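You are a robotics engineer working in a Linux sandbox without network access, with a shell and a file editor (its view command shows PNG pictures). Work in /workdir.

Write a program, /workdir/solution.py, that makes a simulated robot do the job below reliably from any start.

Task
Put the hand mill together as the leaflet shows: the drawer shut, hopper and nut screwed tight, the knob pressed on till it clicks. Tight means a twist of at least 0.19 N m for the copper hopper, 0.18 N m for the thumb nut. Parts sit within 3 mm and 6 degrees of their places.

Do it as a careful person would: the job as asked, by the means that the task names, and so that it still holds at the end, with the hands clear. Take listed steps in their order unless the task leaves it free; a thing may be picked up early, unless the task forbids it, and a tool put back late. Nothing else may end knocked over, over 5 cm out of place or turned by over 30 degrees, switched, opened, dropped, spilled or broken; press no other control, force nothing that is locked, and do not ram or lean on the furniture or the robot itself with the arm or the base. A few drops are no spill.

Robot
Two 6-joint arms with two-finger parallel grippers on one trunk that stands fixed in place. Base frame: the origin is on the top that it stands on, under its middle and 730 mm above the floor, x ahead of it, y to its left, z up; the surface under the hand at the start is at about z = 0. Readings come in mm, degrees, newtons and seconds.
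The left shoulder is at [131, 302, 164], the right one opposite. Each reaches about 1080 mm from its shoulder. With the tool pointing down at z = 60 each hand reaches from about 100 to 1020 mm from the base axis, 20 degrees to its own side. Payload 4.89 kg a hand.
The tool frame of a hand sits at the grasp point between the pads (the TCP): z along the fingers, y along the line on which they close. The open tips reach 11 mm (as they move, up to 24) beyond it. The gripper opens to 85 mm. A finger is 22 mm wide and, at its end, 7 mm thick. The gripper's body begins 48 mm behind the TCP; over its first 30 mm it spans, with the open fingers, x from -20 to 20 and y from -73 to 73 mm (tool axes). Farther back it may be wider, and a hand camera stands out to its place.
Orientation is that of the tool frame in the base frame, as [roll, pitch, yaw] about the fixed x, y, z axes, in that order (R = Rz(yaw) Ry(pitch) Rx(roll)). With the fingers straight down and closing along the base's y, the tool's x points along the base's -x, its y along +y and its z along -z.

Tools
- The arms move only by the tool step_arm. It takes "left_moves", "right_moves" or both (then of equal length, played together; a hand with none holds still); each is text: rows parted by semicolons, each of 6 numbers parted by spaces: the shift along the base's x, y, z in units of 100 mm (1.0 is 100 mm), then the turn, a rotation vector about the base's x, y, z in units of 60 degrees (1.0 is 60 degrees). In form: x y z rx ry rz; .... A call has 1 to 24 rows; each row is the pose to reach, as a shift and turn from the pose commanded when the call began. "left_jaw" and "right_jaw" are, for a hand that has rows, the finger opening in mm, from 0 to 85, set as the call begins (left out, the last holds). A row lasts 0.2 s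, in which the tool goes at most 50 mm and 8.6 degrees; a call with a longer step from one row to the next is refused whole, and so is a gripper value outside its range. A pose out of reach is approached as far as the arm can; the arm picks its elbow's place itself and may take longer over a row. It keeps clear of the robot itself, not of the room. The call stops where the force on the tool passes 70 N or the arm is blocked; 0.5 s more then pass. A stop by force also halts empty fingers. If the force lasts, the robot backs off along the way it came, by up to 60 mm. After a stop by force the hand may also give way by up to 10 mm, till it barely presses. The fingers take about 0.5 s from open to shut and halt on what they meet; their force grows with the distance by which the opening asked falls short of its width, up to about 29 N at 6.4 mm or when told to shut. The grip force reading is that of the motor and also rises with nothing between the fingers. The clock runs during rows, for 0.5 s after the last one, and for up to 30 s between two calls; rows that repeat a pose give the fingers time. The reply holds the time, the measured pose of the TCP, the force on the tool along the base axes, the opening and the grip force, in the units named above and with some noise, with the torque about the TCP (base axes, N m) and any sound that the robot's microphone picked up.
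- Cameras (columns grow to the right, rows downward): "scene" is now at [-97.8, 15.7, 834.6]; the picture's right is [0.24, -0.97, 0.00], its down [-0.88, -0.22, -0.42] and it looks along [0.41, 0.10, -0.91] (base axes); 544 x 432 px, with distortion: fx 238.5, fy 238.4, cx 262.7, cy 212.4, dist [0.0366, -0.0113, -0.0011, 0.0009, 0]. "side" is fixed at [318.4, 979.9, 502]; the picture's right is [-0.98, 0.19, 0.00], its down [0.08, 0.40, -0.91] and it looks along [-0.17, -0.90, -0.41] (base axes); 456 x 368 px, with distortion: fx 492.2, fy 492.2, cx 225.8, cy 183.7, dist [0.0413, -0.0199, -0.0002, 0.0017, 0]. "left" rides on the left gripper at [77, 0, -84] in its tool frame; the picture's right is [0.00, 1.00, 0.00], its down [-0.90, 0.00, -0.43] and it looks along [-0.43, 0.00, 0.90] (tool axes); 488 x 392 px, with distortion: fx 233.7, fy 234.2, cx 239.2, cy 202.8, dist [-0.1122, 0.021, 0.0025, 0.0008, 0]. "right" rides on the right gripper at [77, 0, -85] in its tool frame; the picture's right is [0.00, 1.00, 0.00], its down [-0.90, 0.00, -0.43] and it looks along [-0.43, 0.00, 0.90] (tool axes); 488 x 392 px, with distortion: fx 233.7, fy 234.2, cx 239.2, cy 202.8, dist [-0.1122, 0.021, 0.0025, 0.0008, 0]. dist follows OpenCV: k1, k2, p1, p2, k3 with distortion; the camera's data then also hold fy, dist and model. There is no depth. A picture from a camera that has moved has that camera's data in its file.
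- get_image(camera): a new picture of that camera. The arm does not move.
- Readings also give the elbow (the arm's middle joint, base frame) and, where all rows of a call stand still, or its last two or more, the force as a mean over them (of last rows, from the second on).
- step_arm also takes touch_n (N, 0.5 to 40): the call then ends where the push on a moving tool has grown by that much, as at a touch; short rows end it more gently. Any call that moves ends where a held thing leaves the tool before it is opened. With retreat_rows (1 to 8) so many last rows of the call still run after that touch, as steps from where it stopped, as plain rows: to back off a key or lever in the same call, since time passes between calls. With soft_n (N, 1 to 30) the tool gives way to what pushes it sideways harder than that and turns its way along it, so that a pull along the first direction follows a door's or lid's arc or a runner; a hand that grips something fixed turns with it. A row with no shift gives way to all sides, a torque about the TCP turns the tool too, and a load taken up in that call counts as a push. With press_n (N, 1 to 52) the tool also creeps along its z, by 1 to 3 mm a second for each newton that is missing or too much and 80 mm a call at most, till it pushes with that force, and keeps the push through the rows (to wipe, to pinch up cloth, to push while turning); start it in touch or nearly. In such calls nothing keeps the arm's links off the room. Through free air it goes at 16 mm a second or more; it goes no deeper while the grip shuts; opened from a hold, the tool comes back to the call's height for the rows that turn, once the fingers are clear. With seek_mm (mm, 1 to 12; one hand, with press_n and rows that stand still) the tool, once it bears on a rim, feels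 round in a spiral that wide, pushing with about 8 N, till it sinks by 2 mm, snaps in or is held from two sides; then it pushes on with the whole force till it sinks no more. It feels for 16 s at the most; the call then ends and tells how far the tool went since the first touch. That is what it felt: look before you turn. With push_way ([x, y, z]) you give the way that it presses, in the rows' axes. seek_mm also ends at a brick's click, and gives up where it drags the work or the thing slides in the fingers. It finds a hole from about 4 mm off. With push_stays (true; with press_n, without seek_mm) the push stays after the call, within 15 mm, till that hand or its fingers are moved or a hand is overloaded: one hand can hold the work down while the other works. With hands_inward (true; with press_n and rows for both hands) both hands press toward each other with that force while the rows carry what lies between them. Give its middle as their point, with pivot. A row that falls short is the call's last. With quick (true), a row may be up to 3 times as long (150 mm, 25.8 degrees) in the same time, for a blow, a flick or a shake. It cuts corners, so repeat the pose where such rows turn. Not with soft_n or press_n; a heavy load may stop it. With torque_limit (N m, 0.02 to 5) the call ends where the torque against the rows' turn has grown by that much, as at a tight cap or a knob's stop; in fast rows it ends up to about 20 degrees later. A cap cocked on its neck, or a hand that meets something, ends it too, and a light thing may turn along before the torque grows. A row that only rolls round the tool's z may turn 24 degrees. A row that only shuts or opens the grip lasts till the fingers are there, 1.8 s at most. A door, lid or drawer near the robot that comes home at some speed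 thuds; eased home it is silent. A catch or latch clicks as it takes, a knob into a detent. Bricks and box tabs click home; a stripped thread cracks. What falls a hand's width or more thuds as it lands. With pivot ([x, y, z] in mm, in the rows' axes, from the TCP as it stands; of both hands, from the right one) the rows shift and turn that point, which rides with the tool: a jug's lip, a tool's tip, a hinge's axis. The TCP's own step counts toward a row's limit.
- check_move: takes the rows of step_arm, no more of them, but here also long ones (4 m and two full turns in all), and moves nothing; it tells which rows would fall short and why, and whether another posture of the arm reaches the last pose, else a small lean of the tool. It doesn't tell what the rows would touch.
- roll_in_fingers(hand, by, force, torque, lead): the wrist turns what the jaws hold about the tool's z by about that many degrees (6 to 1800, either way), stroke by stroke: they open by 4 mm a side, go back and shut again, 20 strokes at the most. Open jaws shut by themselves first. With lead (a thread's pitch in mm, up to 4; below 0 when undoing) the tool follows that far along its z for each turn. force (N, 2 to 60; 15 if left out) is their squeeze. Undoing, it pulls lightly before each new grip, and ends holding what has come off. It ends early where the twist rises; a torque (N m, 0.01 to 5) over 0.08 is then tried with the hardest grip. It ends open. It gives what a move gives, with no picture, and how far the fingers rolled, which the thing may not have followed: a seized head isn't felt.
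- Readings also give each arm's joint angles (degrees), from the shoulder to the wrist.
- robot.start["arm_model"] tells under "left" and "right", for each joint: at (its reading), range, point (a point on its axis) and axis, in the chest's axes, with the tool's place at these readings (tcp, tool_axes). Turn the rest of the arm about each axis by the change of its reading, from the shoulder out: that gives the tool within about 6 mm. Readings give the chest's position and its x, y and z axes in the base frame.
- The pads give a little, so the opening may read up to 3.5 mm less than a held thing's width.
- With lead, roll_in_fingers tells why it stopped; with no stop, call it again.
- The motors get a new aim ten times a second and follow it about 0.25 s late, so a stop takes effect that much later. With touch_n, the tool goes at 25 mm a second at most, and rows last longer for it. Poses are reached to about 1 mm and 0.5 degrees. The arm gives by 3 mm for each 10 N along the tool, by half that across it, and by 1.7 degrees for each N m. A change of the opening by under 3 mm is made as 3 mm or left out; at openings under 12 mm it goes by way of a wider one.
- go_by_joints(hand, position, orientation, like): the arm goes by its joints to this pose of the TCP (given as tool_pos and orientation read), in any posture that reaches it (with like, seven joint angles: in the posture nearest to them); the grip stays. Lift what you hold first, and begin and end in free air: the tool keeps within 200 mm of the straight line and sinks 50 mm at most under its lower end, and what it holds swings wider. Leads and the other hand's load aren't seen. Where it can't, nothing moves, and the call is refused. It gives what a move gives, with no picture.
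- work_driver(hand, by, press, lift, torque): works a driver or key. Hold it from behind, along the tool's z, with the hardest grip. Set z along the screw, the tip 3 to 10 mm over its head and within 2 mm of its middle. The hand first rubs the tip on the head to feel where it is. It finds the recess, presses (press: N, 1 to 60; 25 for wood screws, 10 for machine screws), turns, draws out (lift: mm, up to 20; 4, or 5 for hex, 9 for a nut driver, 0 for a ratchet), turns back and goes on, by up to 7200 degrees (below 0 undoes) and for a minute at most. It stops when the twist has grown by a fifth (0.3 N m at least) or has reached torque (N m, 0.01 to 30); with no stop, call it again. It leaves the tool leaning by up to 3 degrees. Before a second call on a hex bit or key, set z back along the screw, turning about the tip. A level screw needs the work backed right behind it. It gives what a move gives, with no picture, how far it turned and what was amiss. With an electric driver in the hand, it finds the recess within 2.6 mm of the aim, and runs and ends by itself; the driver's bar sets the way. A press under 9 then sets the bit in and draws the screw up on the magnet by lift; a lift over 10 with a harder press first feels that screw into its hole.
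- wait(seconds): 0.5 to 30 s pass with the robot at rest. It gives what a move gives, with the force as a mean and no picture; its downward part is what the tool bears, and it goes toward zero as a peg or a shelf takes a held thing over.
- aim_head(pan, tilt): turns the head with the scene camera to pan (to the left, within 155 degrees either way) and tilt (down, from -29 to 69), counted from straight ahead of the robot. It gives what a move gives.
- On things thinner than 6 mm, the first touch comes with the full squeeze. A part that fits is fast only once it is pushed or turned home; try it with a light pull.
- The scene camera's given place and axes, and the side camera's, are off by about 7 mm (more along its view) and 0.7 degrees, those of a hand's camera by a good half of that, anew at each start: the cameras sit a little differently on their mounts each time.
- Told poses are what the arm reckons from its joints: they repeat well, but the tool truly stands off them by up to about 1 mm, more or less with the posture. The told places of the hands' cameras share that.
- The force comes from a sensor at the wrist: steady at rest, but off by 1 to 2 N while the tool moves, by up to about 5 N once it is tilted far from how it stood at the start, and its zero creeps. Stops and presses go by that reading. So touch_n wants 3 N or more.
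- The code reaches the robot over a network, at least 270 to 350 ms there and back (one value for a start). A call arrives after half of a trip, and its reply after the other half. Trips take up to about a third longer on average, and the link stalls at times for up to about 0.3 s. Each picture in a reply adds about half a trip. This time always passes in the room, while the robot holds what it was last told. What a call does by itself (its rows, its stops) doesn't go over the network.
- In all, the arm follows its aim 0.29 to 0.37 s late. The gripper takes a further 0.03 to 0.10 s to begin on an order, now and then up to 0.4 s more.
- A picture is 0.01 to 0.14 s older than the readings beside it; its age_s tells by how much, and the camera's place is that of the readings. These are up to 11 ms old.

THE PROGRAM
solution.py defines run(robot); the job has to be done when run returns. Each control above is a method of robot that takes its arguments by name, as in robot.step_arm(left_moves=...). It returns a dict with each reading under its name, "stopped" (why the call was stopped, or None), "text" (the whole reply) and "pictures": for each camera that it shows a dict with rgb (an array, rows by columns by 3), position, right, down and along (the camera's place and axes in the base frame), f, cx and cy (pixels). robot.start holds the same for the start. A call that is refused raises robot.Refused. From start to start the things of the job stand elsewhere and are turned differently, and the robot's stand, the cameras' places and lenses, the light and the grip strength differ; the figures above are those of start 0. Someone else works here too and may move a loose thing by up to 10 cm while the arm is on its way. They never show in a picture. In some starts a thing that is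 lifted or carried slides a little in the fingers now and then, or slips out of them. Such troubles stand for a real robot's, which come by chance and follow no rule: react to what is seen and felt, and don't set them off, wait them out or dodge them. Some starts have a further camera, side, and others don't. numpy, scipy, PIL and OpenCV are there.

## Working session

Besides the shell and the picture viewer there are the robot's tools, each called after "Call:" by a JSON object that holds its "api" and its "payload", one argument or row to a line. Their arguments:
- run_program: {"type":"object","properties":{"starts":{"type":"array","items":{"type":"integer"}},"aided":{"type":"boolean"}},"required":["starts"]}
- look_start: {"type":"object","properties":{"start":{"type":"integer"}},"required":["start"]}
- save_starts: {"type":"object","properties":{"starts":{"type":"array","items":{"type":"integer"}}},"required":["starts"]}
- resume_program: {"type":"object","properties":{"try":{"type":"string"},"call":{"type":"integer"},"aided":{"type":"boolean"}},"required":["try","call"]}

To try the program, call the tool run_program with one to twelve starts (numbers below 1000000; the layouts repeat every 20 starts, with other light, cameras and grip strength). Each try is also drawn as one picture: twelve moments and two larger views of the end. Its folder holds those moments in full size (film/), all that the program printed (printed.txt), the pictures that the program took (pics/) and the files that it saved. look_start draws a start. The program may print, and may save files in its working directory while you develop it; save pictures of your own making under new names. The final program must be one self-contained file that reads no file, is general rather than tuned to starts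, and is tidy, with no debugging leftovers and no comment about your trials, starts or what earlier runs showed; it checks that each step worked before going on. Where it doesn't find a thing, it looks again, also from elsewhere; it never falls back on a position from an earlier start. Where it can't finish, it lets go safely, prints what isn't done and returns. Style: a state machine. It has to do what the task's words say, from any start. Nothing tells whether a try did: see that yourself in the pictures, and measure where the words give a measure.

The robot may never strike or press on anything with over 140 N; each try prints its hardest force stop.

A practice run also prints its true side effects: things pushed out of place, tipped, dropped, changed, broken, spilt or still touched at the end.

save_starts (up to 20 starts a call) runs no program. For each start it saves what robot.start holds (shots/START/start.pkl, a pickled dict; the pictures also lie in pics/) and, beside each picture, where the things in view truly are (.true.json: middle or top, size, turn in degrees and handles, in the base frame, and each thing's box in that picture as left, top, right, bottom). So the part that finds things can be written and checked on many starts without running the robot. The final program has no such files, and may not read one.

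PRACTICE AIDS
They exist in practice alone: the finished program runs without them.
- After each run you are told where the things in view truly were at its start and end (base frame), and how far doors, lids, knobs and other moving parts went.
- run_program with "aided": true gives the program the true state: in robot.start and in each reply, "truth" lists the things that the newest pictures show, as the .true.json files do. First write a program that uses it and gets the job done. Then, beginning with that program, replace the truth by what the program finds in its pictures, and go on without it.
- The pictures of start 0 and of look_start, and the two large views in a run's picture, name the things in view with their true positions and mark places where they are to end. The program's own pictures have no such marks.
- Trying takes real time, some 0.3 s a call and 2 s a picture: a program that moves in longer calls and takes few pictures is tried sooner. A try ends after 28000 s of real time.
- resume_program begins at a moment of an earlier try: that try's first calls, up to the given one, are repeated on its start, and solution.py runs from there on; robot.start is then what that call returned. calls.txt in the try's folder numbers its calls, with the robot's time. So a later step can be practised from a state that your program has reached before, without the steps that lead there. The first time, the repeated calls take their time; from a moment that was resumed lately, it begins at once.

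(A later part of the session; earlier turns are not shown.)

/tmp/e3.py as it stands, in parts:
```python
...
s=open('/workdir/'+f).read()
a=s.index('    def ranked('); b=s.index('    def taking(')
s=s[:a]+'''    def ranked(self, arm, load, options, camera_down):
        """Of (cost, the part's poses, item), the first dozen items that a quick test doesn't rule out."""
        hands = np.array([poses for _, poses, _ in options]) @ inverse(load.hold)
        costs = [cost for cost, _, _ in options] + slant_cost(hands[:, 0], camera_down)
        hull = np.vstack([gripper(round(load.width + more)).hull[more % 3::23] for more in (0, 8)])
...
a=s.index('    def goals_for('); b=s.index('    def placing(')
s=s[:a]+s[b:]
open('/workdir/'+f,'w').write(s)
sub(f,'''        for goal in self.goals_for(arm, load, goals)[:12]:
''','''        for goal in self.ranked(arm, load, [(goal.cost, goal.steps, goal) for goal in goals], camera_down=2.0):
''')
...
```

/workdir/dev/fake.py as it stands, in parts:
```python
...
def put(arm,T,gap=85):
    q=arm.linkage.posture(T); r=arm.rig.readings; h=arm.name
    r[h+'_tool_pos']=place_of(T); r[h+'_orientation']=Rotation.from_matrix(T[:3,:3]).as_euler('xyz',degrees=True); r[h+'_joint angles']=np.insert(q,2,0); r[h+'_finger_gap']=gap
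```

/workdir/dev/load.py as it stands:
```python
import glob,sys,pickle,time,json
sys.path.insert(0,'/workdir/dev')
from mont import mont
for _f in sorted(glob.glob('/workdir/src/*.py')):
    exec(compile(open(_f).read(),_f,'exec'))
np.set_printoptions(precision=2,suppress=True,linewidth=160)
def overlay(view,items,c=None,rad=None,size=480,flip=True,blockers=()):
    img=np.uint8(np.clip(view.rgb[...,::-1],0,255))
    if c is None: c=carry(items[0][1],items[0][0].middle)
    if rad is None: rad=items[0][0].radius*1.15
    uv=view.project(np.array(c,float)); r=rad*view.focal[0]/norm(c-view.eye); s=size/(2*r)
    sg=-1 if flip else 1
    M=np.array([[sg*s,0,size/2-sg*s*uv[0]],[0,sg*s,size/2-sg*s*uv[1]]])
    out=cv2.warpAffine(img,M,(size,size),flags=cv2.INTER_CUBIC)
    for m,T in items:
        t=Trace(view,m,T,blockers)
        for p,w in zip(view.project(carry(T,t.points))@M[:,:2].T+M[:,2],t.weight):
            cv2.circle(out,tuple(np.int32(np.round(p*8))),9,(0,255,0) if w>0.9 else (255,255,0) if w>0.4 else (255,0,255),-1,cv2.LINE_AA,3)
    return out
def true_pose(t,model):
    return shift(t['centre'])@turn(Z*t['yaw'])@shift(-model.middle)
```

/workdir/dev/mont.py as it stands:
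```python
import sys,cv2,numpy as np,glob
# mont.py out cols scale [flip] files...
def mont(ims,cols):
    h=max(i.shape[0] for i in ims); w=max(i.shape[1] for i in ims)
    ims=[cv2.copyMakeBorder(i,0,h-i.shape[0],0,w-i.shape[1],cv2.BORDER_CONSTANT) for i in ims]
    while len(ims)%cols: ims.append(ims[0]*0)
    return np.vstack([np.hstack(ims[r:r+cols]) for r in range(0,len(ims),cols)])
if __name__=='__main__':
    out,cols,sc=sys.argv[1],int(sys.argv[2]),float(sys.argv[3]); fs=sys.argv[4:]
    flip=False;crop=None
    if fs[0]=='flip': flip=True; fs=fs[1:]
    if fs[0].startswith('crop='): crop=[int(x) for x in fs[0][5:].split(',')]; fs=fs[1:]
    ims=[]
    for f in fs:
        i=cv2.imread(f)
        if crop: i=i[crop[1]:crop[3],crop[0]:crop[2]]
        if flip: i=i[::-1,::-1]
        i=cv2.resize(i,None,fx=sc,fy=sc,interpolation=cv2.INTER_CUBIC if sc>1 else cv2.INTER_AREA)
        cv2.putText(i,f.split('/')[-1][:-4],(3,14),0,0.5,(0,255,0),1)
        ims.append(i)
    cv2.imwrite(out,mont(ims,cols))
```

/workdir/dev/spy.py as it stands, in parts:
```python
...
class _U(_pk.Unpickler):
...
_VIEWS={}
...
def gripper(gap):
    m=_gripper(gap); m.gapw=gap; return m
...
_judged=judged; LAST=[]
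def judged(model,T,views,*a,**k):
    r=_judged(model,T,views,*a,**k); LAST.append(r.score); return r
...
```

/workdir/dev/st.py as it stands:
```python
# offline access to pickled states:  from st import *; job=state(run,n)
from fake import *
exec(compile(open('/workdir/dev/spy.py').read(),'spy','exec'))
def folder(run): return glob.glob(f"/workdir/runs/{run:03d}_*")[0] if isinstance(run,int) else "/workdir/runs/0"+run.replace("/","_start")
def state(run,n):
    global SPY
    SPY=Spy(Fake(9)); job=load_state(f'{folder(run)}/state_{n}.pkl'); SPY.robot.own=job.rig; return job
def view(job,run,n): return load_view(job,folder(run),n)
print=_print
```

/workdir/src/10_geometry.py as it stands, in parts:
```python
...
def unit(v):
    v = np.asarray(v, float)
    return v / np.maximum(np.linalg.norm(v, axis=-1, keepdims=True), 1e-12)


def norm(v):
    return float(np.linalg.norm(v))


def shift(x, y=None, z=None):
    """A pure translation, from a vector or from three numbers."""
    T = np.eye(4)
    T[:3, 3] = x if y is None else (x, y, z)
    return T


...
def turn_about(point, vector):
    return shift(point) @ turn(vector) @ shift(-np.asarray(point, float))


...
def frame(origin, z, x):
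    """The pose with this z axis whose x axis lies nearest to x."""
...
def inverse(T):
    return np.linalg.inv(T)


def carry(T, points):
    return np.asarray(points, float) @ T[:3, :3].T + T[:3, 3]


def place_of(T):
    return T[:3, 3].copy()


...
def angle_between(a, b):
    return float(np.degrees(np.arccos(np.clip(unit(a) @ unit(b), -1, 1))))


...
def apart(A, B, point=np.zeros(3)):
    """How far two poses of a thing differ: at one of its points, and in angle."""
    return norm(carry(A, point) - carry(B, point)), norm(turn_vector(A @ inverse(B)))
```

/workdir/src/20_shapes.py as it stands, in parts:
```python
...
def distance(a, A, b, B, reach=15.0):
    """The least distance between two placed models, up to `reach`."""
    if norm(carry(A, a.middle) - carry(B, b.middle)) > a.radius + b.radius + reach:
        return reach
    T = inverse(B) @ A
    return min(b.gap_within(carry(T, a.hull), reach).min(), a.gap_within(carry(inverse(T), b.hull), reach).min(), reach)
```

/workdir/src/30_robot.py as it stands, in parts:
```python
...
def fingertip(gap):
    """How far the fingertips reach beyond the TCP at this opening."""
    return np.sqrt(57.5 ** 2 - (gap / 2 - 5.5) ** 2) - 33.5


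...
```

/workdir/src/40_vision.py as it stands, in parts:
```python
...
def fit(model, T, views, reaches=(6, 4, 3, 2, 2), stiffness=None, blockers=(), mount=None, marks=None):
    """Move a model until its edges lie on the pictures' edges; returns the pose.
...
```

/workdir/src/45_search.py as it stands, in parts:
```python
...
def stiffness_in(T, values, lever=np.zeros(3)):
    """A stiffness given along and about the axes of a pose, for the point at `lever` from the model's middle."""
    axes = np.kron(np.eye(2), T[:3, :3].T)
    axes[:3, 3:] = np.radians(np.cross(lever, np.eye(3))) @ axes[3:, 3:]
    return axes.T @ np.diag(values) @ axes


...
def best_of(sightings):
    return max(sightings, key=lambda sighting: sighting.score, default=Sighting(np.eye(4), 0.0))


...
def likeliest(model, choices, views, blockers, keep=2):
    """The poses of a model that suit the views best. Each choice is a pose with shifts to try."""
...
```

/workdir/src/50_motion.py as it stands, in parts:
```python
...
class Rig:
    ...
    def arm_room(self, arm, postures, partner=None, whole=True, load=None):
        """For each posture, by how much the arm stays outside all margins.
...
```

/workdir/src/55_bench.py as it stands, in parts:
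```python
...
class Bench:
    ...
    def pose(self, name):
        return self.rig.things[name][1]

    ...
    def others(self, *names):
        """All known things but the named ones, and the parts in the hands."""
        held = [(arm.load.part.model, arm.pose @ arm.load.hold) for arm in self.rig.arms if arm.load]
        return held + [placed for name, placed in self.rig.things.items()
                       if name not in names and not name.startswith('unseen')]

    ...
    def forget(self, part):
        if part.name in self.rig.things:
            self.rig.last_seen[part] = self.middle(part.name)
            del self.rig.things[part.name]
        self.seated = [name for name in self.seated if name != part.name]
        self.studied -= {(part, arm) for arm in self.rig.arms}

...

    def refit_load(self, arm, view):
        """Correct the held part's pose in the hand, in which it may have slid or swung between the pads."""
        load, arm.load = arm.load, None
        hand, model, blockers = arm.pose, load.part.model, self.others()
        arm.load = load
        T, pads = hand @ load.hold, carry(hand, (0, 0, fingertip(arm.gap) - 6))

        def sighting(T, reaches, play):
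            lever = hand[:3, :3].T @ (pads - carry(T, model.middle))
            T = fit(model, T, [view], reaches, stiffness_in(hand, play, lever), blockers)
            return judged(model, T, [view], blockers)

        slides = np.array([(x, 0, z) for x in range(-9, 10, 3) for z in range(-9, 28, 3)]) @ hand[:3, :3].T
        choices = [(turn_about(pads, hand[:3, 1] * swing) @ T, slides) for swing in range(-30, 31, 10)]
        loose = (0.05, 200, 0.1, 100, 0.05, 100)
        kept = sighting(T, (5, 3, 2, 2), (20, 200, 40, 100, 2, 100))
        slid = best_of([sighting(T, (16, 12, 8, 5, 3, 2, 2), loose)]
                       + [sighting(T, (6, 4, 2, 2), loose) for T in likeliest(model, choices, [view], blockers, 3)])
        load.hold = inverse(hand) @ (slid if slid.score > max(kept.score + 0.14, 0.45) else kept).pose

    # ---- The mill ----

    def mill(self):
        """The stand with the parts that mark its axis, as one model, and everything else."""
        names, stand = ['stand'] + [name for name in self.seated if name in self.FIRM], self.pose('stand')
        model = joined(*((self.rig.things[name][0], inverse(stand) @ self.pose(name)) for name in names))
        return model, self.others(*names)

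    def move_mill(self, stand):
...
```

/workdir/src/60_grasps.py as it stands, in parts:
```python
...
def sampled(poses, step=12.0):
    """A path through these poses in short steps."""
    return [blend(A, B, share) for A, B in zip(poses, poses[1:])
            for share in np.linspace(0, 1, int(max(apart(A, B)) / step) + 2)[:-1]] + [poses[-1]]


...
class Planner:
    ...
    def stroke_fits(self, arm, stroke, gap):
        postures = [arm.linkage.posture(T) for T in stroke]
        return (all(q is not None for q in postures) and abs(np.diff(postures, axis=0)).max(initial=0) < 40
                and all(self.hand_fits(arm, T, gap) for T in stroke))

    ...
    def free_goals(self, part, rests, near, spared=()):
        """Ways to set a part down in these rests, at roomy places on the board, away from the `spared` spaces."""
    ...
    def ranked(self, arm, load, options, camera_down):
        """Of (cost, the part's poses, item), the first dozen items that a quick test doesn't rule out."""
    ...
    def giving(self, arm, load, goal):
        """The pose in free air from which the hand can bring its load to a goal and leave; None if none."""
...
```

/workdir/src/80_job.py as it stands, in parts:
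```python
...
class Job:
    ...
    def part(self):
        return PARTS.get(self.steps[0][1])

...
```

```bash
cd /workdir/dev; grep -l "load_" t*.py x*.py | tr '\n' ' '; cat $(grep -l "load_{\|load_\*" t*.py | tail -1); cat t46.py; sed -n 20,40p load.py
```

```text
t31.py t40.py t41.py from st import *
import st,re

rows=[]; import load as L; L.judged=st.judged; ims=[]
for d in sorted(glob.glob('/workdir/runs/04[16]_start*')):
    run=d[-30:].split('/0')[-1].replace('_start','/')
    if len(sys.argv)>1 and run not in sys.argv[1:]: continue
    states=sorted(int(f.split('_')[-1][:-4]) for f in glob.glob(d+'/state_[0-9]*.pkl'))
    for f in sorted(glob.glob(d+'/load_*.pkl'),key=lambda f:int(f.split('_')[-1][:-4])):
        n=int(f.split('_')[-1][:-4])
        st._VIEWS.clear(); job=state(run,max(s for s in states if s<n))
        load,H,gap,t=st._U(open(f,'rb')).load(); v=view(job,run,n); arm=job.rig.arms[v.arm=='right']
        if not hasattr(load,'width'): load.width=load.part.width
        put(arm,H,gap); arm.load=load; job.bench.forget(load.part); h0=load.hold.copy(); m=load.part.model
        e0=carry(H@h0,m.middle)-t['centre']
        st.LAST.clear(); t0=time.time(); job.bench.refit_load(arm,v); dt=time.time()-t0
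        e1=carry(H@load.hold,m.middle)-t['centre']; mv=apart(load.hold,h0,m.middle)
        if mv[0]>1.5 or mv[1]>3 or norm(e1)>3.5: print(run,n,load.part.name,'e0',e0.round(1),'e1',e1.round(1),'tilt %.0f>%.0f/%s'%(angle_between((H@h0)[:3,2],Z),angle_between((H@load.hold)[:3,2],Z),t.get('tilt',0)),'t %.1f'%dt,np.round(st.LAST,2),flush=True)
        rows.append(dt)
        if (run,n) in [("41/3",528),("41/5",367),("41/5",447),("41/11",415)]: ims.append(np.vstack([overlay(v,[(m,H@h)],c=carry(H@h0,m.middle),rad=m.radius*1.6,size=300) for h in (h0,load.hold)]))
print(len(rows),np.mean(rows))
if ims: cv2.imwrite('/workdir/pics/o.png',np.hstack(ims))
from dry import *
from st import *
def cont(run,n,name,fix=None):
    job=state(run,n); b,pl=job.bench,job.planner; pl.whim=0; p=PARTS[name]; row=[]
    if fix: fix(job)
    for a in job.rig.arms: put(a,a.home); a.load=None
    fav=pl.direction_to_hold() if name=='crank' else None
    for k in range(7):
        t0=time.time(); tk=pl.next_move(p,fav)
        if tk is None: row.append('FAILED t%.0f'%(time.time()-t0)); break
        q=tk.load.part; b.forget(q)
        goal,clear=pl.placing(tk.arm,tk.load,tk.aside or pl.seat_goals(q,fav))
        b.note(q,goal.path[0] if tk.aside else b.seat(q,goal.spin),seated=not tk.aside)
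        row.append('%s%s %s %d>%d t%.0f'%(q.name[:3],'(aside %s)'%b.middle(q.name)[:2].round() if tk.aside else '',tk.arm.name[0],lean(tk.pose),lean(goal.path[0]@inverse(tk.load.hold)),time.time()-t0))
        if not tk.aside: break
    print(run,n,'|'.join(row),flush=True)
if __name__=='__main__':
    cont('46/16',100,'spindle'); cont('46/16',132,'spindle'); cont('46/13',283,'nut'); cont('46/18',309,'nut'); cont('41/0',354,'crank'); cont('46/14',53,'drawer')
    cont('46/14',53,'drawer',lambda job: job.bench.note(PARTS['spindle'],shift(-19,0,0)@job.bench.pose('spindle')))
def true_pose(t,model):
    return shift(t['centre'])@turn(Z*t['yaw'])@shift(-model.middle)
```

```bash
cd /workdir/dev; export OMP_NUM_THREADS=1 OPENBLAS_NUM_THREADS=1; cat > ld.py <<'EOF'
# offline set of load sightings
from st import *
import st,re
import load as L
def cases(pattern='0[45]*_start*',only=None):
    for d in sorted(glob.glob('/workdir/runs/'+pattern)):
        run=d[-30:].split('/0')[-1].replace('_start','/')
        states=sorted(int(f.split('_')[-1][:-4]) for f in glob.glob(d+'/state_[0-9]*.pkl'))
        for f in sorted(glob.glob(d+'/load_*.pkl'),key=lambda f:int(f.split('_')[-1][:-4])):
            n=int(f.split('_')[-1][:-4])
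            if only and not only(run,n): continue
            try:
                st._VIEWS.clear(); job=state(run,max(s for s in states if s<n))
                load,H,gap,t=st._U(open(f,'rb')).load(); v=view(job,run,n); arm=job.rig.arms[v.arm=='right']
            except Exception as e: continue
            if t is None: continue
            if not hasattr(load,'width'): load.width=load.part.width
            put(arm,H,gap); arm.load=load; job.bench.forget(load.part)
            yield run,n,job,arm,v,t
EOF
cat > t56.py <<'EOF'
from ld import *
want=[('50/72',269),('50/66',387),('50/66',318),('50/60',498),('50/60',574),('50/75',320),('47/31',250),('50/53',306)]
ims=[]
for run,n,job,arm,v,t in cases('0[45][07]_start*',lambda r,n:(r,n) in want):
    load=arm.load; H=arm.pose; h0=load.hold.copy(); m=load.part.model
    job.bench.refit_load(arm,v)
    print(run,n,load.part.name,apart(load.hold,h0,m.middle),carry(H@h0,m.middle)-t['centre'],t.get('tilt'))
    ims.append(np.vstack([overlay(v,[(m,H@h)],c=carry(H@h0,m.middle),rad=m.radius*1.7,size=240) for h in (h0,load.hold)]))
cv2.imwrite('/tmp/a.png',np.hstack(ims))
EOF
python3 t56.py
```

```text
47/31 250 crank (0.17250191614113244, 0.1918066336364228) [-0.64 -0.92  3.75] 4
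50/53 306 brush (0.2714521625100033, 0.5544965712097951) [ 0.34 -1.26  4.8 ] 0
50/60 498 knob (1.5713645922588524, 15.614875207536164) [ 0.25 -0.63  2.68] 1
50/60 574 knob (5.174958716724058, 19.46055710009866) [-0.25 -0.92  4.08] 3
50/66 318 nut (9.177494237888732, 8.820613838475248) [-5.87  0.27  1.15] 127
50/66 387 nut (5.8735887913989036, 30.677020914039325) [ 1.07  1.4  -0.13] 2
50/72 269 crank (8.56875190911395, 10.469056251071516) [ 0.17 -0.92  1.2 ] 0
50/75 320 nut (2.711144115746202, 7.458895653215603) [0.28 0.02 1.36] 1
```

View /tmp/a.png

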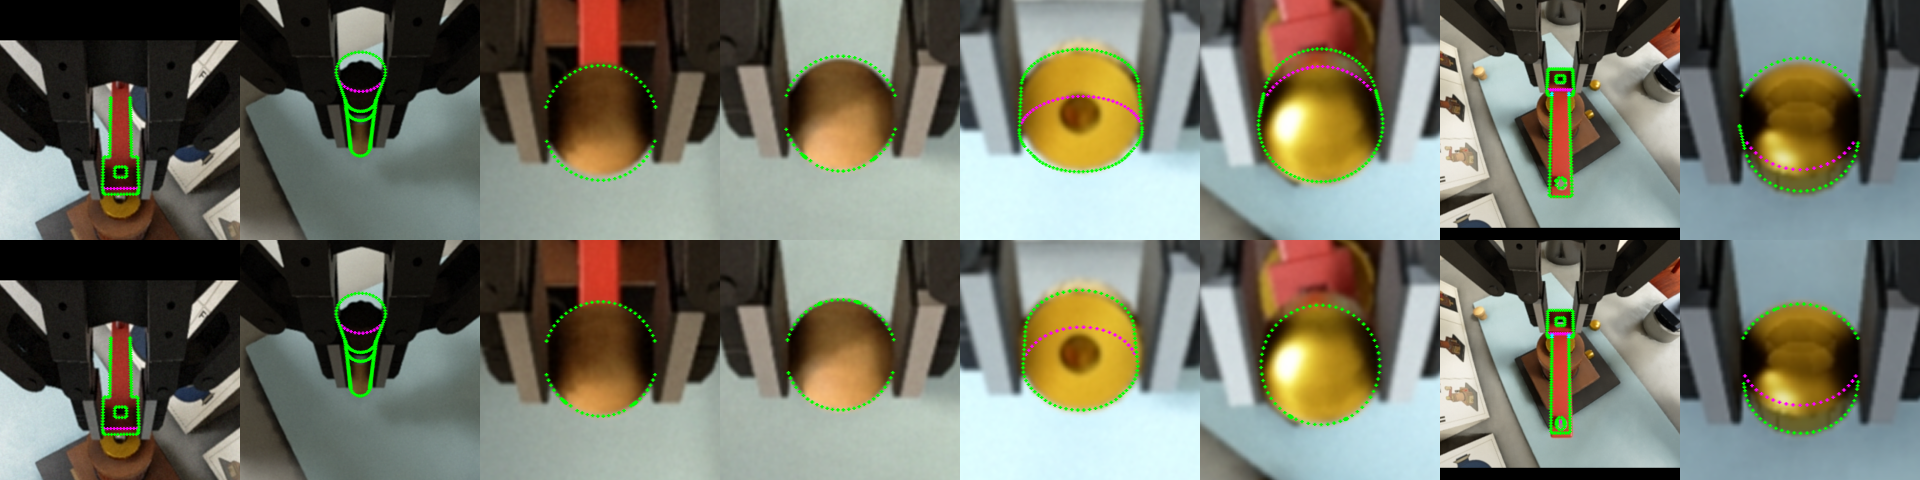

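```bash
cd /workdir/dev; export OMP_NUM_THREADS=1 OPENBLAS_NUM_THREADS=1; cat > t57.py <<'EOF'
from ld import *
import collections
C=collections.Counter()
for run,n,job,arm,v,t in cases():
    load=arm.load; H=arm.pose; m=load.part.model; T=H@load.hold
    e=t['centre']-carry(T,m.middle); tilt=angle_between(T[:3,2],Z); C[load.part.name]+=1
    dt=min(abs(tilt-t.get('tilt',0)),abs(180-tilt-t.get('tilt',0)) if load.part.name in('collar','ring','hopper') else 999)
    if norm(e)>2.6 or dt>3.5: print(run,n,load.part.name,'true-nom',e.round(1),'hand',(H[:3,:3].T@e).round(1),'lean %.0f'%angle_between(H[:3,2],-Z),'tilt %.0f/%s'%(tilt,t.get('tilt',0)),'gap',arm.gap,flush=True)
print(C)
EOF
timeout 550 python3 t57.py
```

```text
Traceback (most recent call last):
  File "/workdir/dev/t57.py", line 4, in <module>
    for run,n,job,arm,v,t in cases():
                             ~~~~~^^
  File "/workdir/dev/ld.py", line 18, in cases
    put(arm,H,gap); arm.load=load; job.bench.forget(load.part)
                                   ~~~~~~~~~~~~~~~~^^^^^^^^^^^
  File "/workdir/src/55_bench.py", line 62, in forget
    self.rig.last_seen[part] = self.middle(part.name)
    ^^^^^^^^^^^^^^^^^^
AttributeError: 'Rig' object has no attribute 'last_seen'
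```

```bash
cd /workdir/dev; export OMP_NUM_THREADS=1 OPENBLAS_NUM_THREADS=1; sed -i "s/            put(arm,H,gap); arm.load=load/            job.rig.__dict__.setdefault('last_seen',{}); put(arm,H,gap); arm.load=load/" ld.py; timeout 550 python3 t57.py
```

```text
40/9 272 crank true-nom [-0.2  0.9 -2.6] hand [-0.7  0.7  2.6] lean 0 tilt 0/4 gap 22.1
41/4 487 knob true-nom [ 0.2 -0.  -4.2] hand [-3.6 -0.2  2.1] lean 60 tilt 0/0 gap 27.3
46/14 209 drawer true-nom [-0.5 -0.6 -2. ] hand [0.8 0.1 2. ] lean 0 tilt 0/4 gap 56.2
46/17 160 spindle true-nom [ -3.9  -2.3 -19.7] hand [ 4.6 -0.  19.7] lean 0 tilt 0/18 gap 12.8
46/17 167 spindle true-nom [ -0.2  -5.  -19. ] hand [ 5.   0.2 19. ] lean 0 tilt 0/19 gap 12.8
46/17 175 spindle true-nom [ -2.6   4.4 -19. ] hand [ 4.9 -0.1 19.1] lean 1 tilt 0/20 gap 12.8
46/17 182 spindle true-nom [ -2.8  -4.9 -18.7] hand [ 5.5 -0.  18.7] lean 0 tilt 0/21 gap 12.8
46/17 188 spindle true-nom [  0.   -0.3 -19.1] hand [-2.  -0.3 19. ] lean 7 tilt 0/27 gap 12.8
46/17 195 spindle true-nom [ -0.5   0.1 -18.6] hand [-1.7 -0.  18.5] lean 7 tilt 0/30 gap 12.8
46/17 203 spindle true-nom [  0.4  -1.  -18.8] hand [-1.3  0.6 18.8] lean 7 tilt 0/27 gap 12.8
46/17 209 spindle true-nom [ -1.8   2.1 -19.8] hand [-5.   0.4 19.4] lean 7 tilt 0/15 gap 12.8
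46/17 215 spindle true-nom [  0.7  -3.2 -20. ] hand [-5.6  0.6 19.4] lean 7 tilt 0/16 gap 12.8
46/17 222 spindle true-nom [  2.9   1.4 -19.8] hand [-5.5 -0.1 19.3] lean 7 tilt 0/15 gap 12.8
46/17 228 spindle true-nom [ 11.9  -0.5 -14.6] hand [-12.1  -0.4  14.4] lean 1 tilt 0/9 gap 12.8
46/17 235 spindle true-nom [  9.6   5.9 -17.1] hand [-11.7   0.3  16.8] lean 1 tilt 0/8 gap 12.8
46/17 242 spindle true-nom [ 10.5   0.9 -17.1] hand [-10.9   0.8  16.8] lean 2 tilt 0/11 gap 12.8
46/17 250 spindle true-nom [ -8.8   4.7 -15.5] hand [-10.2   0.3  15.4] lean 1 tilt 0/10 gap 12.8
46/17 256 spindle true-nom [ 10.4   0.3 -15.9] hand [-10.7   0.4  15.7] lean 1 tilt 0/11 gap 12.8
46/17 263 spindle true-nom [  0.6   9.  -16.6] hand [-9.3 -0.4 16.4] lean 1 tilt 0/12 gap 12.8
47/31 250 crank true-nom [ 0.6  0.9 -3.8] hand [-1.7 -0.1  3.5] lean 10 tilt 0/4 gap 22.1
47/36 103 spindle true-nom [1.5 2.2 1.3] hand [-2.8 -0.2  0.8] lean 43 tilt 97/97 gap 12.7
47/39 188 hopper true-nom [ 0.3 -0.2 -5.5] hand [-0.2 -0.2  5.5] lean 0 tilt 0/0 gap 56.8
50/53 270 crank true-nom [ 0.1  1.9 -2.7] hand [ 1.2 -0.9  3. ] lean 10 tilt 0/4 gap 21.9
50/53 306 brush true-nom [-0.3  1.3 -4.8] hand [-1.7  0.9  4.6] lean 10 tilt 0/0 gap 15.9
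50/60 498 knob true-nom [-0.2  0.6 -2.7] hand [-2.2  0.3  1.7] lean 40 tilt 0/1 gap 27.2
50/60 505 knob true-nom [-0.1  2.3 -3.7] hand [-3.6  0.1  2.5] lean 24 tilt 0/15 gap 27.2
50/60 574 knob true-nom [ 0.2  0.9 -4.1] hand [-2.3  0.7  3.4] lean 24 tilt 0/3 gap 27.2
50/60 581 knob true-nom [-2.  -1.1  1.2] hand [2.5 0.  0.7] lean 44 tilt 0/16 gap 27.2
50/61 73 drawer true-nom [-0.1 -0.4 -4.6] hand [ 0.1 -0.3  4.6] lean 0 tilt 0/5 gap 56.0
50/61 86 drawer true-nom [ 0.2  0.6 -4.8] hand [0.2 0.6 4.8] lean 1 tilt 0/4 gap 56.0
50/61 335 crank true-nom [ 0.2 -0.1 -1.7] hand [-0.3  0.2  1.7] lean 10 tilt 0/4 gap 22.0
50/62 140 spindle true-nom [-0.1 -0.1 -2.7] hand [-2.4 -0.1  1.3] lean 60 tilt 0/0 gap 12.8
50/62 169 ring true-nom [-0.3  0.1 -3. ] hand [-0.8 -0.1  2.9] lean 20 tilt 0/0 gap 44.1
50/66 110 spindle true-nom [ 1.5 -1.9 -1.2] hand [-2.2 -0.9  1.2] lean 0 tilt 0/1 gap 12.8
50/66 318 nut true-nom [ 5.9 -0.3 -1.2] hand [-5.9 -0.2  1.1] lean 0 tilt 90/127 gap 25.6
50/66 324 nut true-nom [-0.2 -1.1  5.6] hand [-0.7 -1.1 -5.5] lean 9 tilt 90/118 gap 25.6
50/66 394 nut true-nom [-0.4 -0.4  5.8] hand [ 3.3  0.  -4.8] lean 29 tilt 0/29 gap 25.6
50/68 176 ring true-nom [ 0.7 -0.7 -5.2] hand [-2.6 -0.3  4.6] lean 20 tilt 0/1 gap 44.0
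50/75 325 nut true-nom [-1.6 -0.9  1.8] hand [ 1.9  0.1 -1.7] lean 2 tilt 0/7 gap 25.3
Counter({'spindle': 82, 'crank': 63, 'drawer': 62, 'knob': 62, 'nut': 57, 'lid': 52, 'hopper': 49, 'ring': 47, 'collar': 47, 'brush': 41})
```

```bash
cd /workdir/dev; export OMP_NUM_THREADS=1 OPENBLAS_NUM_THREADS=1; cat > t58.py <<'EOF'
from ld import *
k=int(sys.argv[1]); out=[]
for run,n,job,arm,v,t in cases(only=lambda r,n:n%2==k):
    load=arm.load; hand=arm.pose; model=load.part.model; arm.load=None; blockers=job.bench.others()
    T=hand@load.hold; pads=carry(hand,(0,0,fingertip(arm.gap)-6)); y=hand[:3,1]; down=unit(y*y[2]-Z)
    axes=frame(pads,down,np.cross(y,down))
    def sighting(T,reaches,play,A=axes):
        lever=A[:3,:3].T@(pads-carry(T,model.middle))
        T=fit(model,T,[v],reaches,stiffness_in(A,play,lever),blockers)
        return st._judged(model,T,[v],blockers)
    def rec(s): return (float(s.score),)+tuple(apart(s.pose,T,model.middle))+(float(norm(carry(s.pose,model.middle)-t['centre'])),float(angle_between(s.pose[:3,2],Z)),float((carry(s.pose,model.middle)-carry(T,model.middle))@down))
    r=dict(run=run,n=n,name=load.part.name,e0=float(norm(carry(T,model.middle)-t['centre'])),d0=float((t['centre']-carry(T,model.middle))@down),tilt0=angle_between(T[:3,2],Z),tilt=t.get('tilt',0),lean=angle_between(hand[:3,2],-Z)*np.sign(hand[2,0]))
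    r['kept']=rec(sighting(T,(5,3,2,2),(20,200,40,100,2,100),hand))
    r['drop']=[rec(sighting(shift(down*d)@T,(3,2,2),(20,200,2,100,20,100))) for d in (0,2,4,6,8)]
    if model.radius>35:
        slides=np.array([(x,0,z) for x in range(-6,7,3) for z in range(0,25,3)])@axes[:3,:3].T
        choices=[(turn_about(pads,y*s)@T,slides) for s in range(-30,31,10)]
        loose=(0.5,200,0.1,100,0.05,100)
        r['swing']=[rec(sighting(T,(16,12,8,5,3,2,2),loose))]+[rec(sighting(S,(6,4,2,2),loose)) for S in likeliest(model,choices,[v],blockers,3)]
        r['sag']=[rec(sighting(turn_about(pads,y*s)@T,(3,2,2),(20,200,2,100,0.3,100))) for s in (-4,4)]
    out.append(r)
pickle.dump(out,open(f'/tmp/ld{k}.pkl','wb'))
EOF
(timeout 560 python3 t58.py 0 & timeout 560 python3 t58.py 1; wait); ls -la /tmp/ld?.pkl; grep -n "def frame" -A8 ../src/10_geometry.py;  grep -n "def apart" -A6 ../src/10_geometry.py
```

```text
-rw-r--r-- 1 agent agent 180159 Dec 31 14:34 /tmp/ld0.pkl
-rw-r--r-- 1 agent agent 166143 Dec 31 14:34 /tmp/ld1.pkl
59:def frame(origin, z, x):
60-    """The pose with this z axis whose x axis lies nearest to x."""
61-    z = unit(z)
62-    y = np.cross(z, x)
63-    y = unit(y if norm(y) > 1e-6 else np.cross(z, np.roll(z, 1) + 0.1))
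64-    T = shift(origin)
65-    T[:3, :3] = np.column_stack([np.cross(y, z), y, z])
66-    return T
67-
104:def apart(A, B, point=np.zeros(3)):
105-    """How far two poses of a thing differ: at one of its points, and in angle."""
106-    return norm(carry(A, point) - carry(B, point)), norm(turn_vector(A @ inverse(B)))
```

```bash
cd /workdir/dev; cat > t59.py <<'EOF'
import pickle,numpy as np
R=pickle.load(open('/tmp/ld0.pkl','rb'))+pickle.load(open('/tmp/ld1.pkl','rb'))
R=[r for r in R if not (r['run']=='46/17' and r['n']>160) and (r['run'],r['n']) not in [('50/66',394),('50/66',324),('50/66',318),('50/75',325),('50/60',505),('50/60',581)]]
print(len(R))
f=lambda c:'%.2f(%.1f,%.0f|e%.1f)'%c[:4]
for r in R:
    if r['d0']>2.4: print(r['run'],r['n'],r['name'],'d0 %.1f lean %.0f'%(r['d0'],r['lean']),'kept',f(r['kept']),'drop',*map(f,r['drop']),'\n      sag',*map(f,r.get('sag',[])),'swing',*map(f,r.get('swing',[])))
for base,permm,perdeg,big in ((0.14,0,0,0),(0.05,0.01,0.01,0),(0.04,0.012,0.005,0),(0.08,0.005,0.005,0),(0.03,0.01,0.005,0),(0.06,0.01,0.005,0),(0.1,0.005,0.005,0),(9,0,0,0)):
    bad=[];E=[]
    for r in R:
        c=r['drop']+r.get('sag',[])+r.get('swing',[])
        b=max(c,key=lambda c:c[0]-permm*c[1]-perdeg*c[2])
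        p=b if b[0]-permm*b[1]-perdeg*b[2]>r['kept'][0]+base and b[0]>0.45 else r['kept']
        E.append(p[3])
        if p[3]>2.8 or abs(p[4]-r['tilt'])>5 and r['tilt']<170: bad.append('%s:%d %s %.1f%s'%(r['run'],r['n'],r['name'],p[3],'k' if p is r['kept'] else 'S'))
    print(base,permm,perdeg,'%.3f'%np.mean(E),len(bad),bad)
EOF
python3 t59.py
```

```text
541
40/9 272 crank d0 2.6 lean 0 kept 0.68(0.3,0|e2.6) drop 0.68(0.3,0|e2.5) 0.64(1.6,0|e1.4) 0.59(4.0,0|e1.6) 0.55(5.4,0|e2.9) 0.50(7.7,0|e5.1) 
      sag 0.69(0.8,1|e2.1) 0.72(2.3,3|e0.9) swing 0.72(3.0,3|e0.7) 0.71(6.8,1|e4.4) 0.67(6.5,3|e4.3) 0.52(3.6,13|e3.8)
46/17 160 spindle d0 19.7 lean -0 kept 0.23(0.0,0|e20.2) drop 0.23(0.0,0|e20.2) 0.23(2.2,0|e18.1) 0.25(4.2,0|e16.2) 0.26(6.2,0|e14.3) 0.29(8.1,0|e12.5) 
      sag 0.22(0.1,3|e20.2) 0.23(0.1,4|e20.2) swing 0.28(4.6,3|e15.7) 0.34(6.3,28|e20.9) 0.28(9.8,20|e16.8) 0.55(18.6,13|e4.0)
47/31 250 crank d0 3.8 lean 10 kept 0.61(0.2,0|e3.8) drop 0.62(0.5,0|e3.4) 0.65(2.1,0|e2.0) 0.61(4.1,0|e1.2) 0.57(6.0,0|e2.5) 0.57(7.9,0|e4.3) 
      sag 0.60(1.2,2|e5.1) 0.68(4.3,5|e1.3) swing 0.70(5.4,4|e1.6) 0.66(9.8,0|e5.9) 0.60(8.1,7|e4.5) 0.67(11.1,6|e7.2)
47/39 188 hopper d0 5.5 lean -0 kept 0.32(0.5,1|e5.5) drop 0.42(2.5,0|e3.0) 0.68(5.2,0|e0.3) 0.69(5.4,0|e0.2) 0.69(5.6,0|e0.3) 0.70(5.8,0|e0.4) 
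      sag 0.31(1.4,4|e4.2) 0.39(1.8,2|e3.8) swing 0.70(5.8,0|e0.4) 0.70(5.9,0|e0.6) 0.70(5.9,0|e0.6) 0.70(5.9,0|e0.6)
50/53 270 crank d0 2.7 lean 10 kept 0.46(0.1,0|e3.3) drop 0.51(1.0,0|e2.6) 0.51(1.5,0|e2.3) 0.48(3.2,0|e1.9) 0.42(5.6,0|e3.4) 0.38(8.2,0|e5.7) 
      sag 0.53(1.8,1|e1.9) 0.51(1.0,0|e2.6) swing 0.57(2.8,4|e1.0) 0.57(3.0,4|e1.0) 0.56(2.4,3|e1.3) 0.57(3.5,5|e0.8)
50/53 306 brush d0 4.8 lean 10 kept 0.28(0.3,1|e5.0) drop 0.32(1.1,0|e4.0) 0.36(3.0,0|e2.3) 0.36(3.8,0|e1.6) 0.35(4.5,0|e1.2) 0.23(7.8,0|e3.3) 
      sag 0.24(0.5,4|e5.0) 0.25(0.3,2|e5.0) swing 0.36(1.7,1|e3.9) 0.30(15.3,2|e10.5) 0.34(8.7,0|e4.0) 0.28(22.7,3|e17.9)
50/60 498 knob d0 2.7 lean 40 kept 0.28(0.1,0|e2.7) drop 0.31(0.2,0|e2.7) 0.47(2.6,0|e0.4) 0.49(4.4,0|e1.8) 0.46(6.1,0|e3.5) 0.43(7.7,0|e5.1) 
      sag swing
50/60 574 knob d0 4.1 lean 24 kept 0.58(0.1,0|e4.2) drop 0.61(0.3,0|e3.9) 0.74(2.5,0|e1.8) 0.77(3.9,0|e0.8) 0.76(5.2,0|e1.4) 0.65(7.3,0|e3.3) 
      sag swing
50/61 86 drawer d0 4.8 lean -1 kept 0.38(0.2,1|e5.0) drop 0.40(0.7,0|e4.2) 0.46(3.3,0|e1.7) 0.52(4.3,0|e0.9) 0.53(5.2,0|e0.8) 0.47(7.0,0|e2.3) 
      sag 0.39(1.1,2|e5.9) 0.77(4.5,4|e0.8) swing 0.79(5.1,4|e0.9) 0.79(5.2,4|e1.0) 0.79(5.2,4|e1.0) 0.79(5.3,4|e1.1)
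50/62 140 spindle d0 2.7 lean 60 kept 0.39(0.1,0|e2.6) drop 0.40(0.3,0|e2.4) 0.44(2.1,0|e0.6) 0.44(3.9,0|e1.2) 0.41(5.5,0|e2.8) 0.33(7.9,0|e5.2) 
      sag 0.29(1.0,5|e2.6) 0.41(0.8,4|e2.9) swing 0.49(2.2,2|e3.0) 0.31(27.0,18|e24.6) 0.28(21.3,29|e18.8) 0.34(18.9,18|e16.3)
50/68 176 ring d0 5.2 lean 20 kept 0.53(0.0,1|e5.3) drop 0.73(2.0,0|e3.3) 0.82(3.2,0|e2.1) 0.85(3.9,0|e1.4) 0.86(4.5,0|e0.9) 0.85(5.1,0|e0.4) 
      sag swing
41/4 487 knob d0 4.2 lean 60 kept 0.31(0.1,0|e4.1) drop 0.34(0.7,0|e3.5) 0.57(3.2,0|e1.0) 0.58(4.1,0|e0.2) 0.57(4.9,0|e0.8) 0.39(6.9,0|e2.8) 
      sag swing
50/61 73 drawer d0 4.6 lean 0 kept 0.43(0.3,1|e4.4) drop 0.40(0.8,0|e5.4) 0.37(2.1,0|e2.5) 0.37(2.9,0|e1.8) 0.29(5.2,0|e0.7) 0.24(7.4,0|e2.8) 
      sag 0.33(0.7,4|e4.4) 0.54(2.8,4|e1.9) swing 0.56(3.6,4|e1.3) 0.55(3.6,4|e1.3) 0.47(8.5,10|e3.9) 0.41(3.8,1|e1.4)
50/62 169 ring d0 3.0 lean 20 kept 0.59(0.4,1|e3.0) drop 0.90(2.5,0|e0.5) 0.91(3.0,0|e0.1) 0.91(3.4,0|e0.4) 0.89(4.0,0|e1.0) 0.85(4.7,0|e1.8) 
      sag swing
0.14 0 0 0.984 9 ['41/1:474 brush 3.2S', '46/17:160 spindle 4.0S', '47/31:250 crank 3.8k', '50/53:270 crank 3.3k', '50/53:306 brush 5.0k', '47/14:161 spindle 2.9S', '47/36:103 spindle 20.0S', '50/61:73 drawer 4.4k', '50/72:269 crank 7.2S']
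0.05 0.01 0.01 0.961 8 ['41/1:474 brush 3.2S', '46/17:160 spindle 20.2k', '47/31:250 crank 3.8k', '50/53:306 brush 5.0k', '50/62:140 spindle 3.0S', '41/12:447 brush 3.2S', '47/14:161 spindle 2.9S', '50/61:73 drawer 4.4k']
0.04 0.012 0.005 0.929 7 ['41/1:474 brush 3.2S', '46/17:160 spindle 4.0S', '47/31:250 crank 3.8k', '50/53:306 brush 5.0k', '50/62:140 spindle 3.0S', '41/12:447 brush 3.2S', '47/14:161 spindle 2.9S']
0.08 0.005 0.005 0.922 6 ['41/1:474 brush 3.2S', '46/17:160 spindle 4.0S', '47/31:250 crank 3.8k', '50/53:270 crank 3.3k', '50/53:306 brush 5.0k', '47/14:161 spindle 2.9S']
0.03 0.01 0.005 0.938 8 ['41/1:474 brush 3.2S', '46/17:160 spindle 4.0S', '47/31:250 crank 3.8k', '50/53:306 brush 5.0k', '50/62:140 spindle 3.0S', '41/12:447 brush 3.2S', '47/14:161 spindle 2.9S', '47/33:107 spindle 3.0S']
0.06 0.01 0.005 0.924 7 ['41/1:474 brush 3.2S', '46/17:160 spindle 4.0S', '47/31:250 crank 3.8k', '50/53:306 brush 5.0k', '50/62:140 spindle 3.0S', '41/12:447 brush 3.2S', '47/14:161 spindle 2.9S']
0.1 0.005 0.005 0.929 7 ['41/1:474 brush 3.2S', '46/17:160 spindle 4.0S', '47/31:250 crank 3.8k', '50/53:270 crank 3.3k', '50/53:306 brush 5.0k', '47/14:161 spindle 2.9S', '50/61:73 drawer 4.4k']
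9 0 0 1.015 12 ['46/17:160 spindle 20.2k', '47/31:250 crank 3.8k', '47/39:188 hopper 5.5k', '50/53:270 crank 3.3k', '50/53:306 brush 5.0k', '50/60:574 knob 4.2k', '50/61:86 drawer 5.0k', '50/68:176 ring 5.3k', '41/4:487 knob 4.1k', '47/36:103 spindle 3.0k', '50/61:73 drawer 4.4k', '50/62:169 ring 3.0k']
```

```bash
cd /workdir/dev; export OMP_NUM_THREADS=1 OPENBLAS_NUM_THREADS=1; cat > /tmp/e.py <<'EOF'
import re
s=open('/workdir/src/55_bench.py').read()
a=s.index('    def refit_load'); b=s.index('    # ---- The mill ----')
s=s[:a]+'''    def refit_load(self, arm, view):
        """Correct the held part's pose in the hand: it may have slid down between the pads, and a long one swung."""
        load, arm.load = arm.load, None
        hand, model, blockers = arm.pose, load.part.model, self.others()
        arm.load = load
        T, pads, y = hand @ load.hold, carry(hand, (0, 0, fingertip(arm.gap) - 6)), hand[:3, 1]
        axes = frame(pads, y * y[2] - Z, np.cross(Z, y))   # its z is the way down between the pads

        def sighting(start, reaches, play):
            stiffness = stiffness_in(axes, play, axes[:3, :3].T @ (pads - carry(start, model.middle)))
            return judged(model, fit(model, start, [view], reaches, stiffness, blockers), [view], blockers)

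        slid = [sighting(shift(axes[:3, 2] * by) @ T, (3, 2, 2), (20, 200, 2, 100, 20, 100)) for by in (2, 4, 6, 8)]
        if model.radius > 35:
            slides = np.array([(x, 0, z) for x in range(-6, 7, 3) for z in range(0, 25, 3)]) @ axes[:3, :3].T
            choices = [(turn_about(pads, y * swing) @ T, slides) for swing in range(-30, 31, 10)]
            loose = (0.5, 200, 0.1, 100, 0.05, 100)
            slid += [sighting(T, (16, 12, 8, 5, 3, 2, 2), loose)]
            slid += [sighting(start, (6, 4, 2, 2), loose) for start in likeliest(model, choices, [view], blockers, 3)]
        for found in slid:   # the greater the change, the more plainly the picture has to show it
            moved, turned = apart(found.pose, T, model.middle)
            found.score = (found.score - 0.07 - 0.007 * moved - 0.005 * turned) * (found.score > 0.45)
        load.hold = inverse(hand) @ best_of([sighting(T, (5, 3, 2, 2), (20, 200, 40, 100, 2, 100))] + slid).pose

'''+s[b:]
open('/workdir/src/55_bench.py','w').write(s)
EOF
python3 - < /tmp/e.py; cat > t60.py <<'EOF'
from ld import *
k=int(sys.argv[1]); E=[]
for run,n,job,arm,v,t in cases(only=lambda r,n:n%2==k and not (r=='46/17' and n>160)):
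    load=arm.load; H=arm.pose; m=load.part.model; h0=load.hold
    e0=norm(carry(H@h0,m.middle)-t['centre']); job.bench.refit_load(arm,v); e1=norm(carry(H@load.hold,m.middle)-t['centre']); mv=apart(load.hold,h0,m.middle); E.append(e1)
    if e1>2.8 or mv[0]>1.5 or mv[1]>3: print(run,n,load.part.name,'e %.1f>%.1f moved %.1f %.1f'%(e0,e1,*mv),flush=True)
print(np.mean(E))
EOF
(timeout 560 python3 t60.py 0 >/tmp/o0 & timeout 560 python3 t60.py 1 >/tmp/o1; wait); cat /tmp/o0 /tmp/o1
cat > t61.py <<'EOF'
from st import *
job=state('50/72',270); rig,b,pl=job.rig,job.bench,job.planner
arm=rig.arms[1]; load=arm.load; part=load.part; print(place_of(arm.pose),load.hold.round(2),arm.gap, rig.arm_room(arm,arm.posture))
goals=pl.free_goals(part,part.rests[:2],place_of(arm.pose)); print(len(goals))
R=list(pl.ranked(arm,load,[(g.cost,g.steps,g) for g in goals],2.0)); print(len(R))
for g in R[:4]:
    stroke=sampled([T@inverse(load.hold) for T in g.path]); print(pl.stroke_fits(arm,stroke,22), distance(gripper(36),stroke[0],part.model,g.path[0],reach=5), pl.giving(arm,load,g) is not None)
EOF
python3 t61.py
```

```text
41/1 474 brush e 1.6>3.2 moved 1.7 2.2
41/3 528 brush e 0.4>2.3 moved 2.0 1.1
46/17 160 spindle e 20.2>4.0 moved 18.6 12.6
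46/7 58 knob e 0.5>2.0 moved 1.6 0.0
47/13 110 spindle e 1.0>2.4 moved 2.5 2.1
47/31 250 crank e 3.9>3.8 moved 0.2 0.2
47/38 352 nut e 1.8>0.5 moved 1.7 0.0
47/39 188 hopper e 5.5>0.4 moved 5.8 0.4
50/53 270 crank e 3.3>1.3 moved 2.4 2.5
50/53 306 brush e 5.0>5.0 moved 0.3 0.5
50/60 498 knob e 2.8>1.8 moved 4.4 0.0
50/60 574 knob e 4.2>0.8 moved 3.9 0.0
50/61 86 drawer e 4.9>1.0 moved 5.2 3.8
50/62 140 spindle e 2.7>3.0 moved 2.2 2.0
50/66 318 nut e 6.0>5.8 moved 0.2 0.3
50/66 324 nut e 5.7>5.7 moved 0.0 0.0
50/66 394 nut e 5.9>5.9 moved 0.1 0.1
50/68 176 ring e 5.3>0.9 moved 4.5 0.3
50/75 212 lid e 1.5>0.7 moved 1.8 0.0
50/75 320 nut e 1.4>0.7 moved 2.0 0.0
50/75 422 knob e 0.8>1.9 moved 1.5 0.0
0.9944893862478184
41/11 415 knob e 1.4>1.9 moved 2.3 0.0
41/12 447 brush e 1.5>3.2 moved 1.9 2.4
41/4 487 knob e 4.2>0.2 moved 4.1 0.0
41/6 267 crank e 2.2>1.0 moved 3.2 3.4
46/14 209 drawer e 2.2>1.1 moved 2.6 3.1
46/42 133 spindle e 1.6>1.7 moved 2.2 3.1
47/14 161 spindle e 1.5>2.9 moved 1.4 4.1
47/36 103 spindle e 3.0>1.2 moved 2.5 0.2
50/60 505 knob e 4.4>4.5 moved 0.2 0.0
50/61 73 drawer e 4.6>1.3 moved 3.6 4.2
50/62 169 ring e 3.0>0.1 moved 3.0 0.0
50/62 491 knob e 2.0>0.2 moved 2.0 0.0
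50/85 73 drawer e 1.8>0.3 moved 1.5 0.4
0.9424751352138098
[310.2 -25.  279.9] [[ 0.98 -0.    0.18  0.1 ]
 [-0.   -1.    0.   -0.01]
 [ 0.18 -0.   -0.98 26.64]
 [ 0.    0.    0.    1.  ]] 22.1 [5.35]
96
12
False 5 False
False 5 False
False 5 False
False 5 False
```

```bash
cd /workdir; grep -n "nut" runs/050_start66/log.txt | head -12 | cut -c1-200; grep -h "note nut\|refit nut" runs/04[167]_start*/log.txt runs/050*/log.txt | grep -v seated | grep err | python3 -c "
import sys,re
n=0
for l in sys.stdin:
    m=re.search(r'err \[(.*?)\] tilt (\d+)/(\d+)',l); n+=1
    e=sum(float(v)**2 for v in m[1].split(','))**.5
    if e>3 or abs(int(m[2])-int(m[3]))>10: print(l.strip()[:130])
print(n)"
```

```text
6:    search {'drawer': 0.61, 'crank': 0.6, 'hopper': 0.54, 'brush': 0.68, 'lid': 0.69, 'ring': 0.57, 'knob': 0.6, 'collar': 0.69, 'nut': 0.26, 'spindle': 0.49}
15:    #45 note nut [516.8, -221.0, 13.8] err [-1.2, 1.0, 4.8] tilt 83/178 sc 
16:    #52 note nut [519.2, -220.2, 14.3] err [1.2, 1.8, 5.3] tilt 38/178 sc 0.51 0.41 0.40
161:[TAKE nut] #301 t 652 cpu 51
162:    plan ('nut', 'right', 'lean', 54, 'open', 48, 'aside')
163:    #304 refit nut True err [1.1, 1.7, 4.6] tilt 38/178 sc 0.59
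166:[SET nut] #311 t 679 cpu 56
167:    #318 load nut moved [9.2, 8.8] err [-0.2, 0.2, -6.1] tilt 81/127 sc 0.64 0.66 0.68
168:    #324 load nut moved [0.0, 0.0] err [0.2, 1.1, -5.6] tilt 90/118 sc 0.69 0.77 0.68
172:    #326 note nut [431.2, -208.9, 19.4]
173:[TAKE nut] #328 t 707 cpu 57
174:    plan ('nut', 'right', 'lean', 0, 'open', 48, 'aside')
#44 note nut [518.2, -222.4, 12.3] err [0.2, -0.4, 3.3] tilt 7/178 sc
#45 note nut [161.4, -338.5, 12.6] err [2.4, -0.5, -2.4] tilt 7/39 sc
#296 note nut [161.0, -338.4, 12.4] err [2.0, -0.4, -1.6] tilt 6/38 sc 0.63 0.48
#302 note nut [161.3, -337.7, 12.4] err [2.3, 0.3, -1.6] tilt 21/38 sc 0.64 0.64 0.64
#309 note nut [161.1, -338.4, 13.4] err [2.1, -0.4, -0.6] tilt 3/38 sc 0.67 0.49
#325 note nut [161.0, -338.5, 12.6] err [2.0, -0.5, -1.4] tilt 5/38 sc 0.62 0.49
#332 note nut [161.1, -338.1, 12.9] err [2.1, -0.1, -1.1] tilt 20/38 sc 0.63 0.57 0.30
#340 note nut [161.1, -338.4, 11.7] err [2.1, -0.4, -2.3] tilt 15/38 sc 0.60 0.44
#346 note nut [161.2, -338.0, 13.0] err [2.2, 0.0, -1.0] tilt 25/38 sc 0.65 0.66 0.66
#354 note nut [160.7, -338.6, 11.9] err [1.7, -0.6, -2.1] tilt 6/38 sc 0.30 0.55 0.53
#45 note nut [516.8, -221.0, 13.8] err [-1.2, 1.0, 4.8] tilt 83/178 sc
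#52 note nut [519.2, -220.2, 14.3] err [1.2, 1.8, 5.3] tilt 38/178 sc 0.51 0.41 0.40
#304 refit nut True err [1.1, 1.7, 4.6] tilt 38/178 sc 0.59
#444 note nut [517.2, 416.3, 12.9] err [0.2, 6.3, -0.1] tilt 90/90 sc 0.21 0.24 0.24
#486 note nut [515.6, 413.5, 12.9] err [-1.4, 3.5, -0.1] tilt 90/90 sc
215
```

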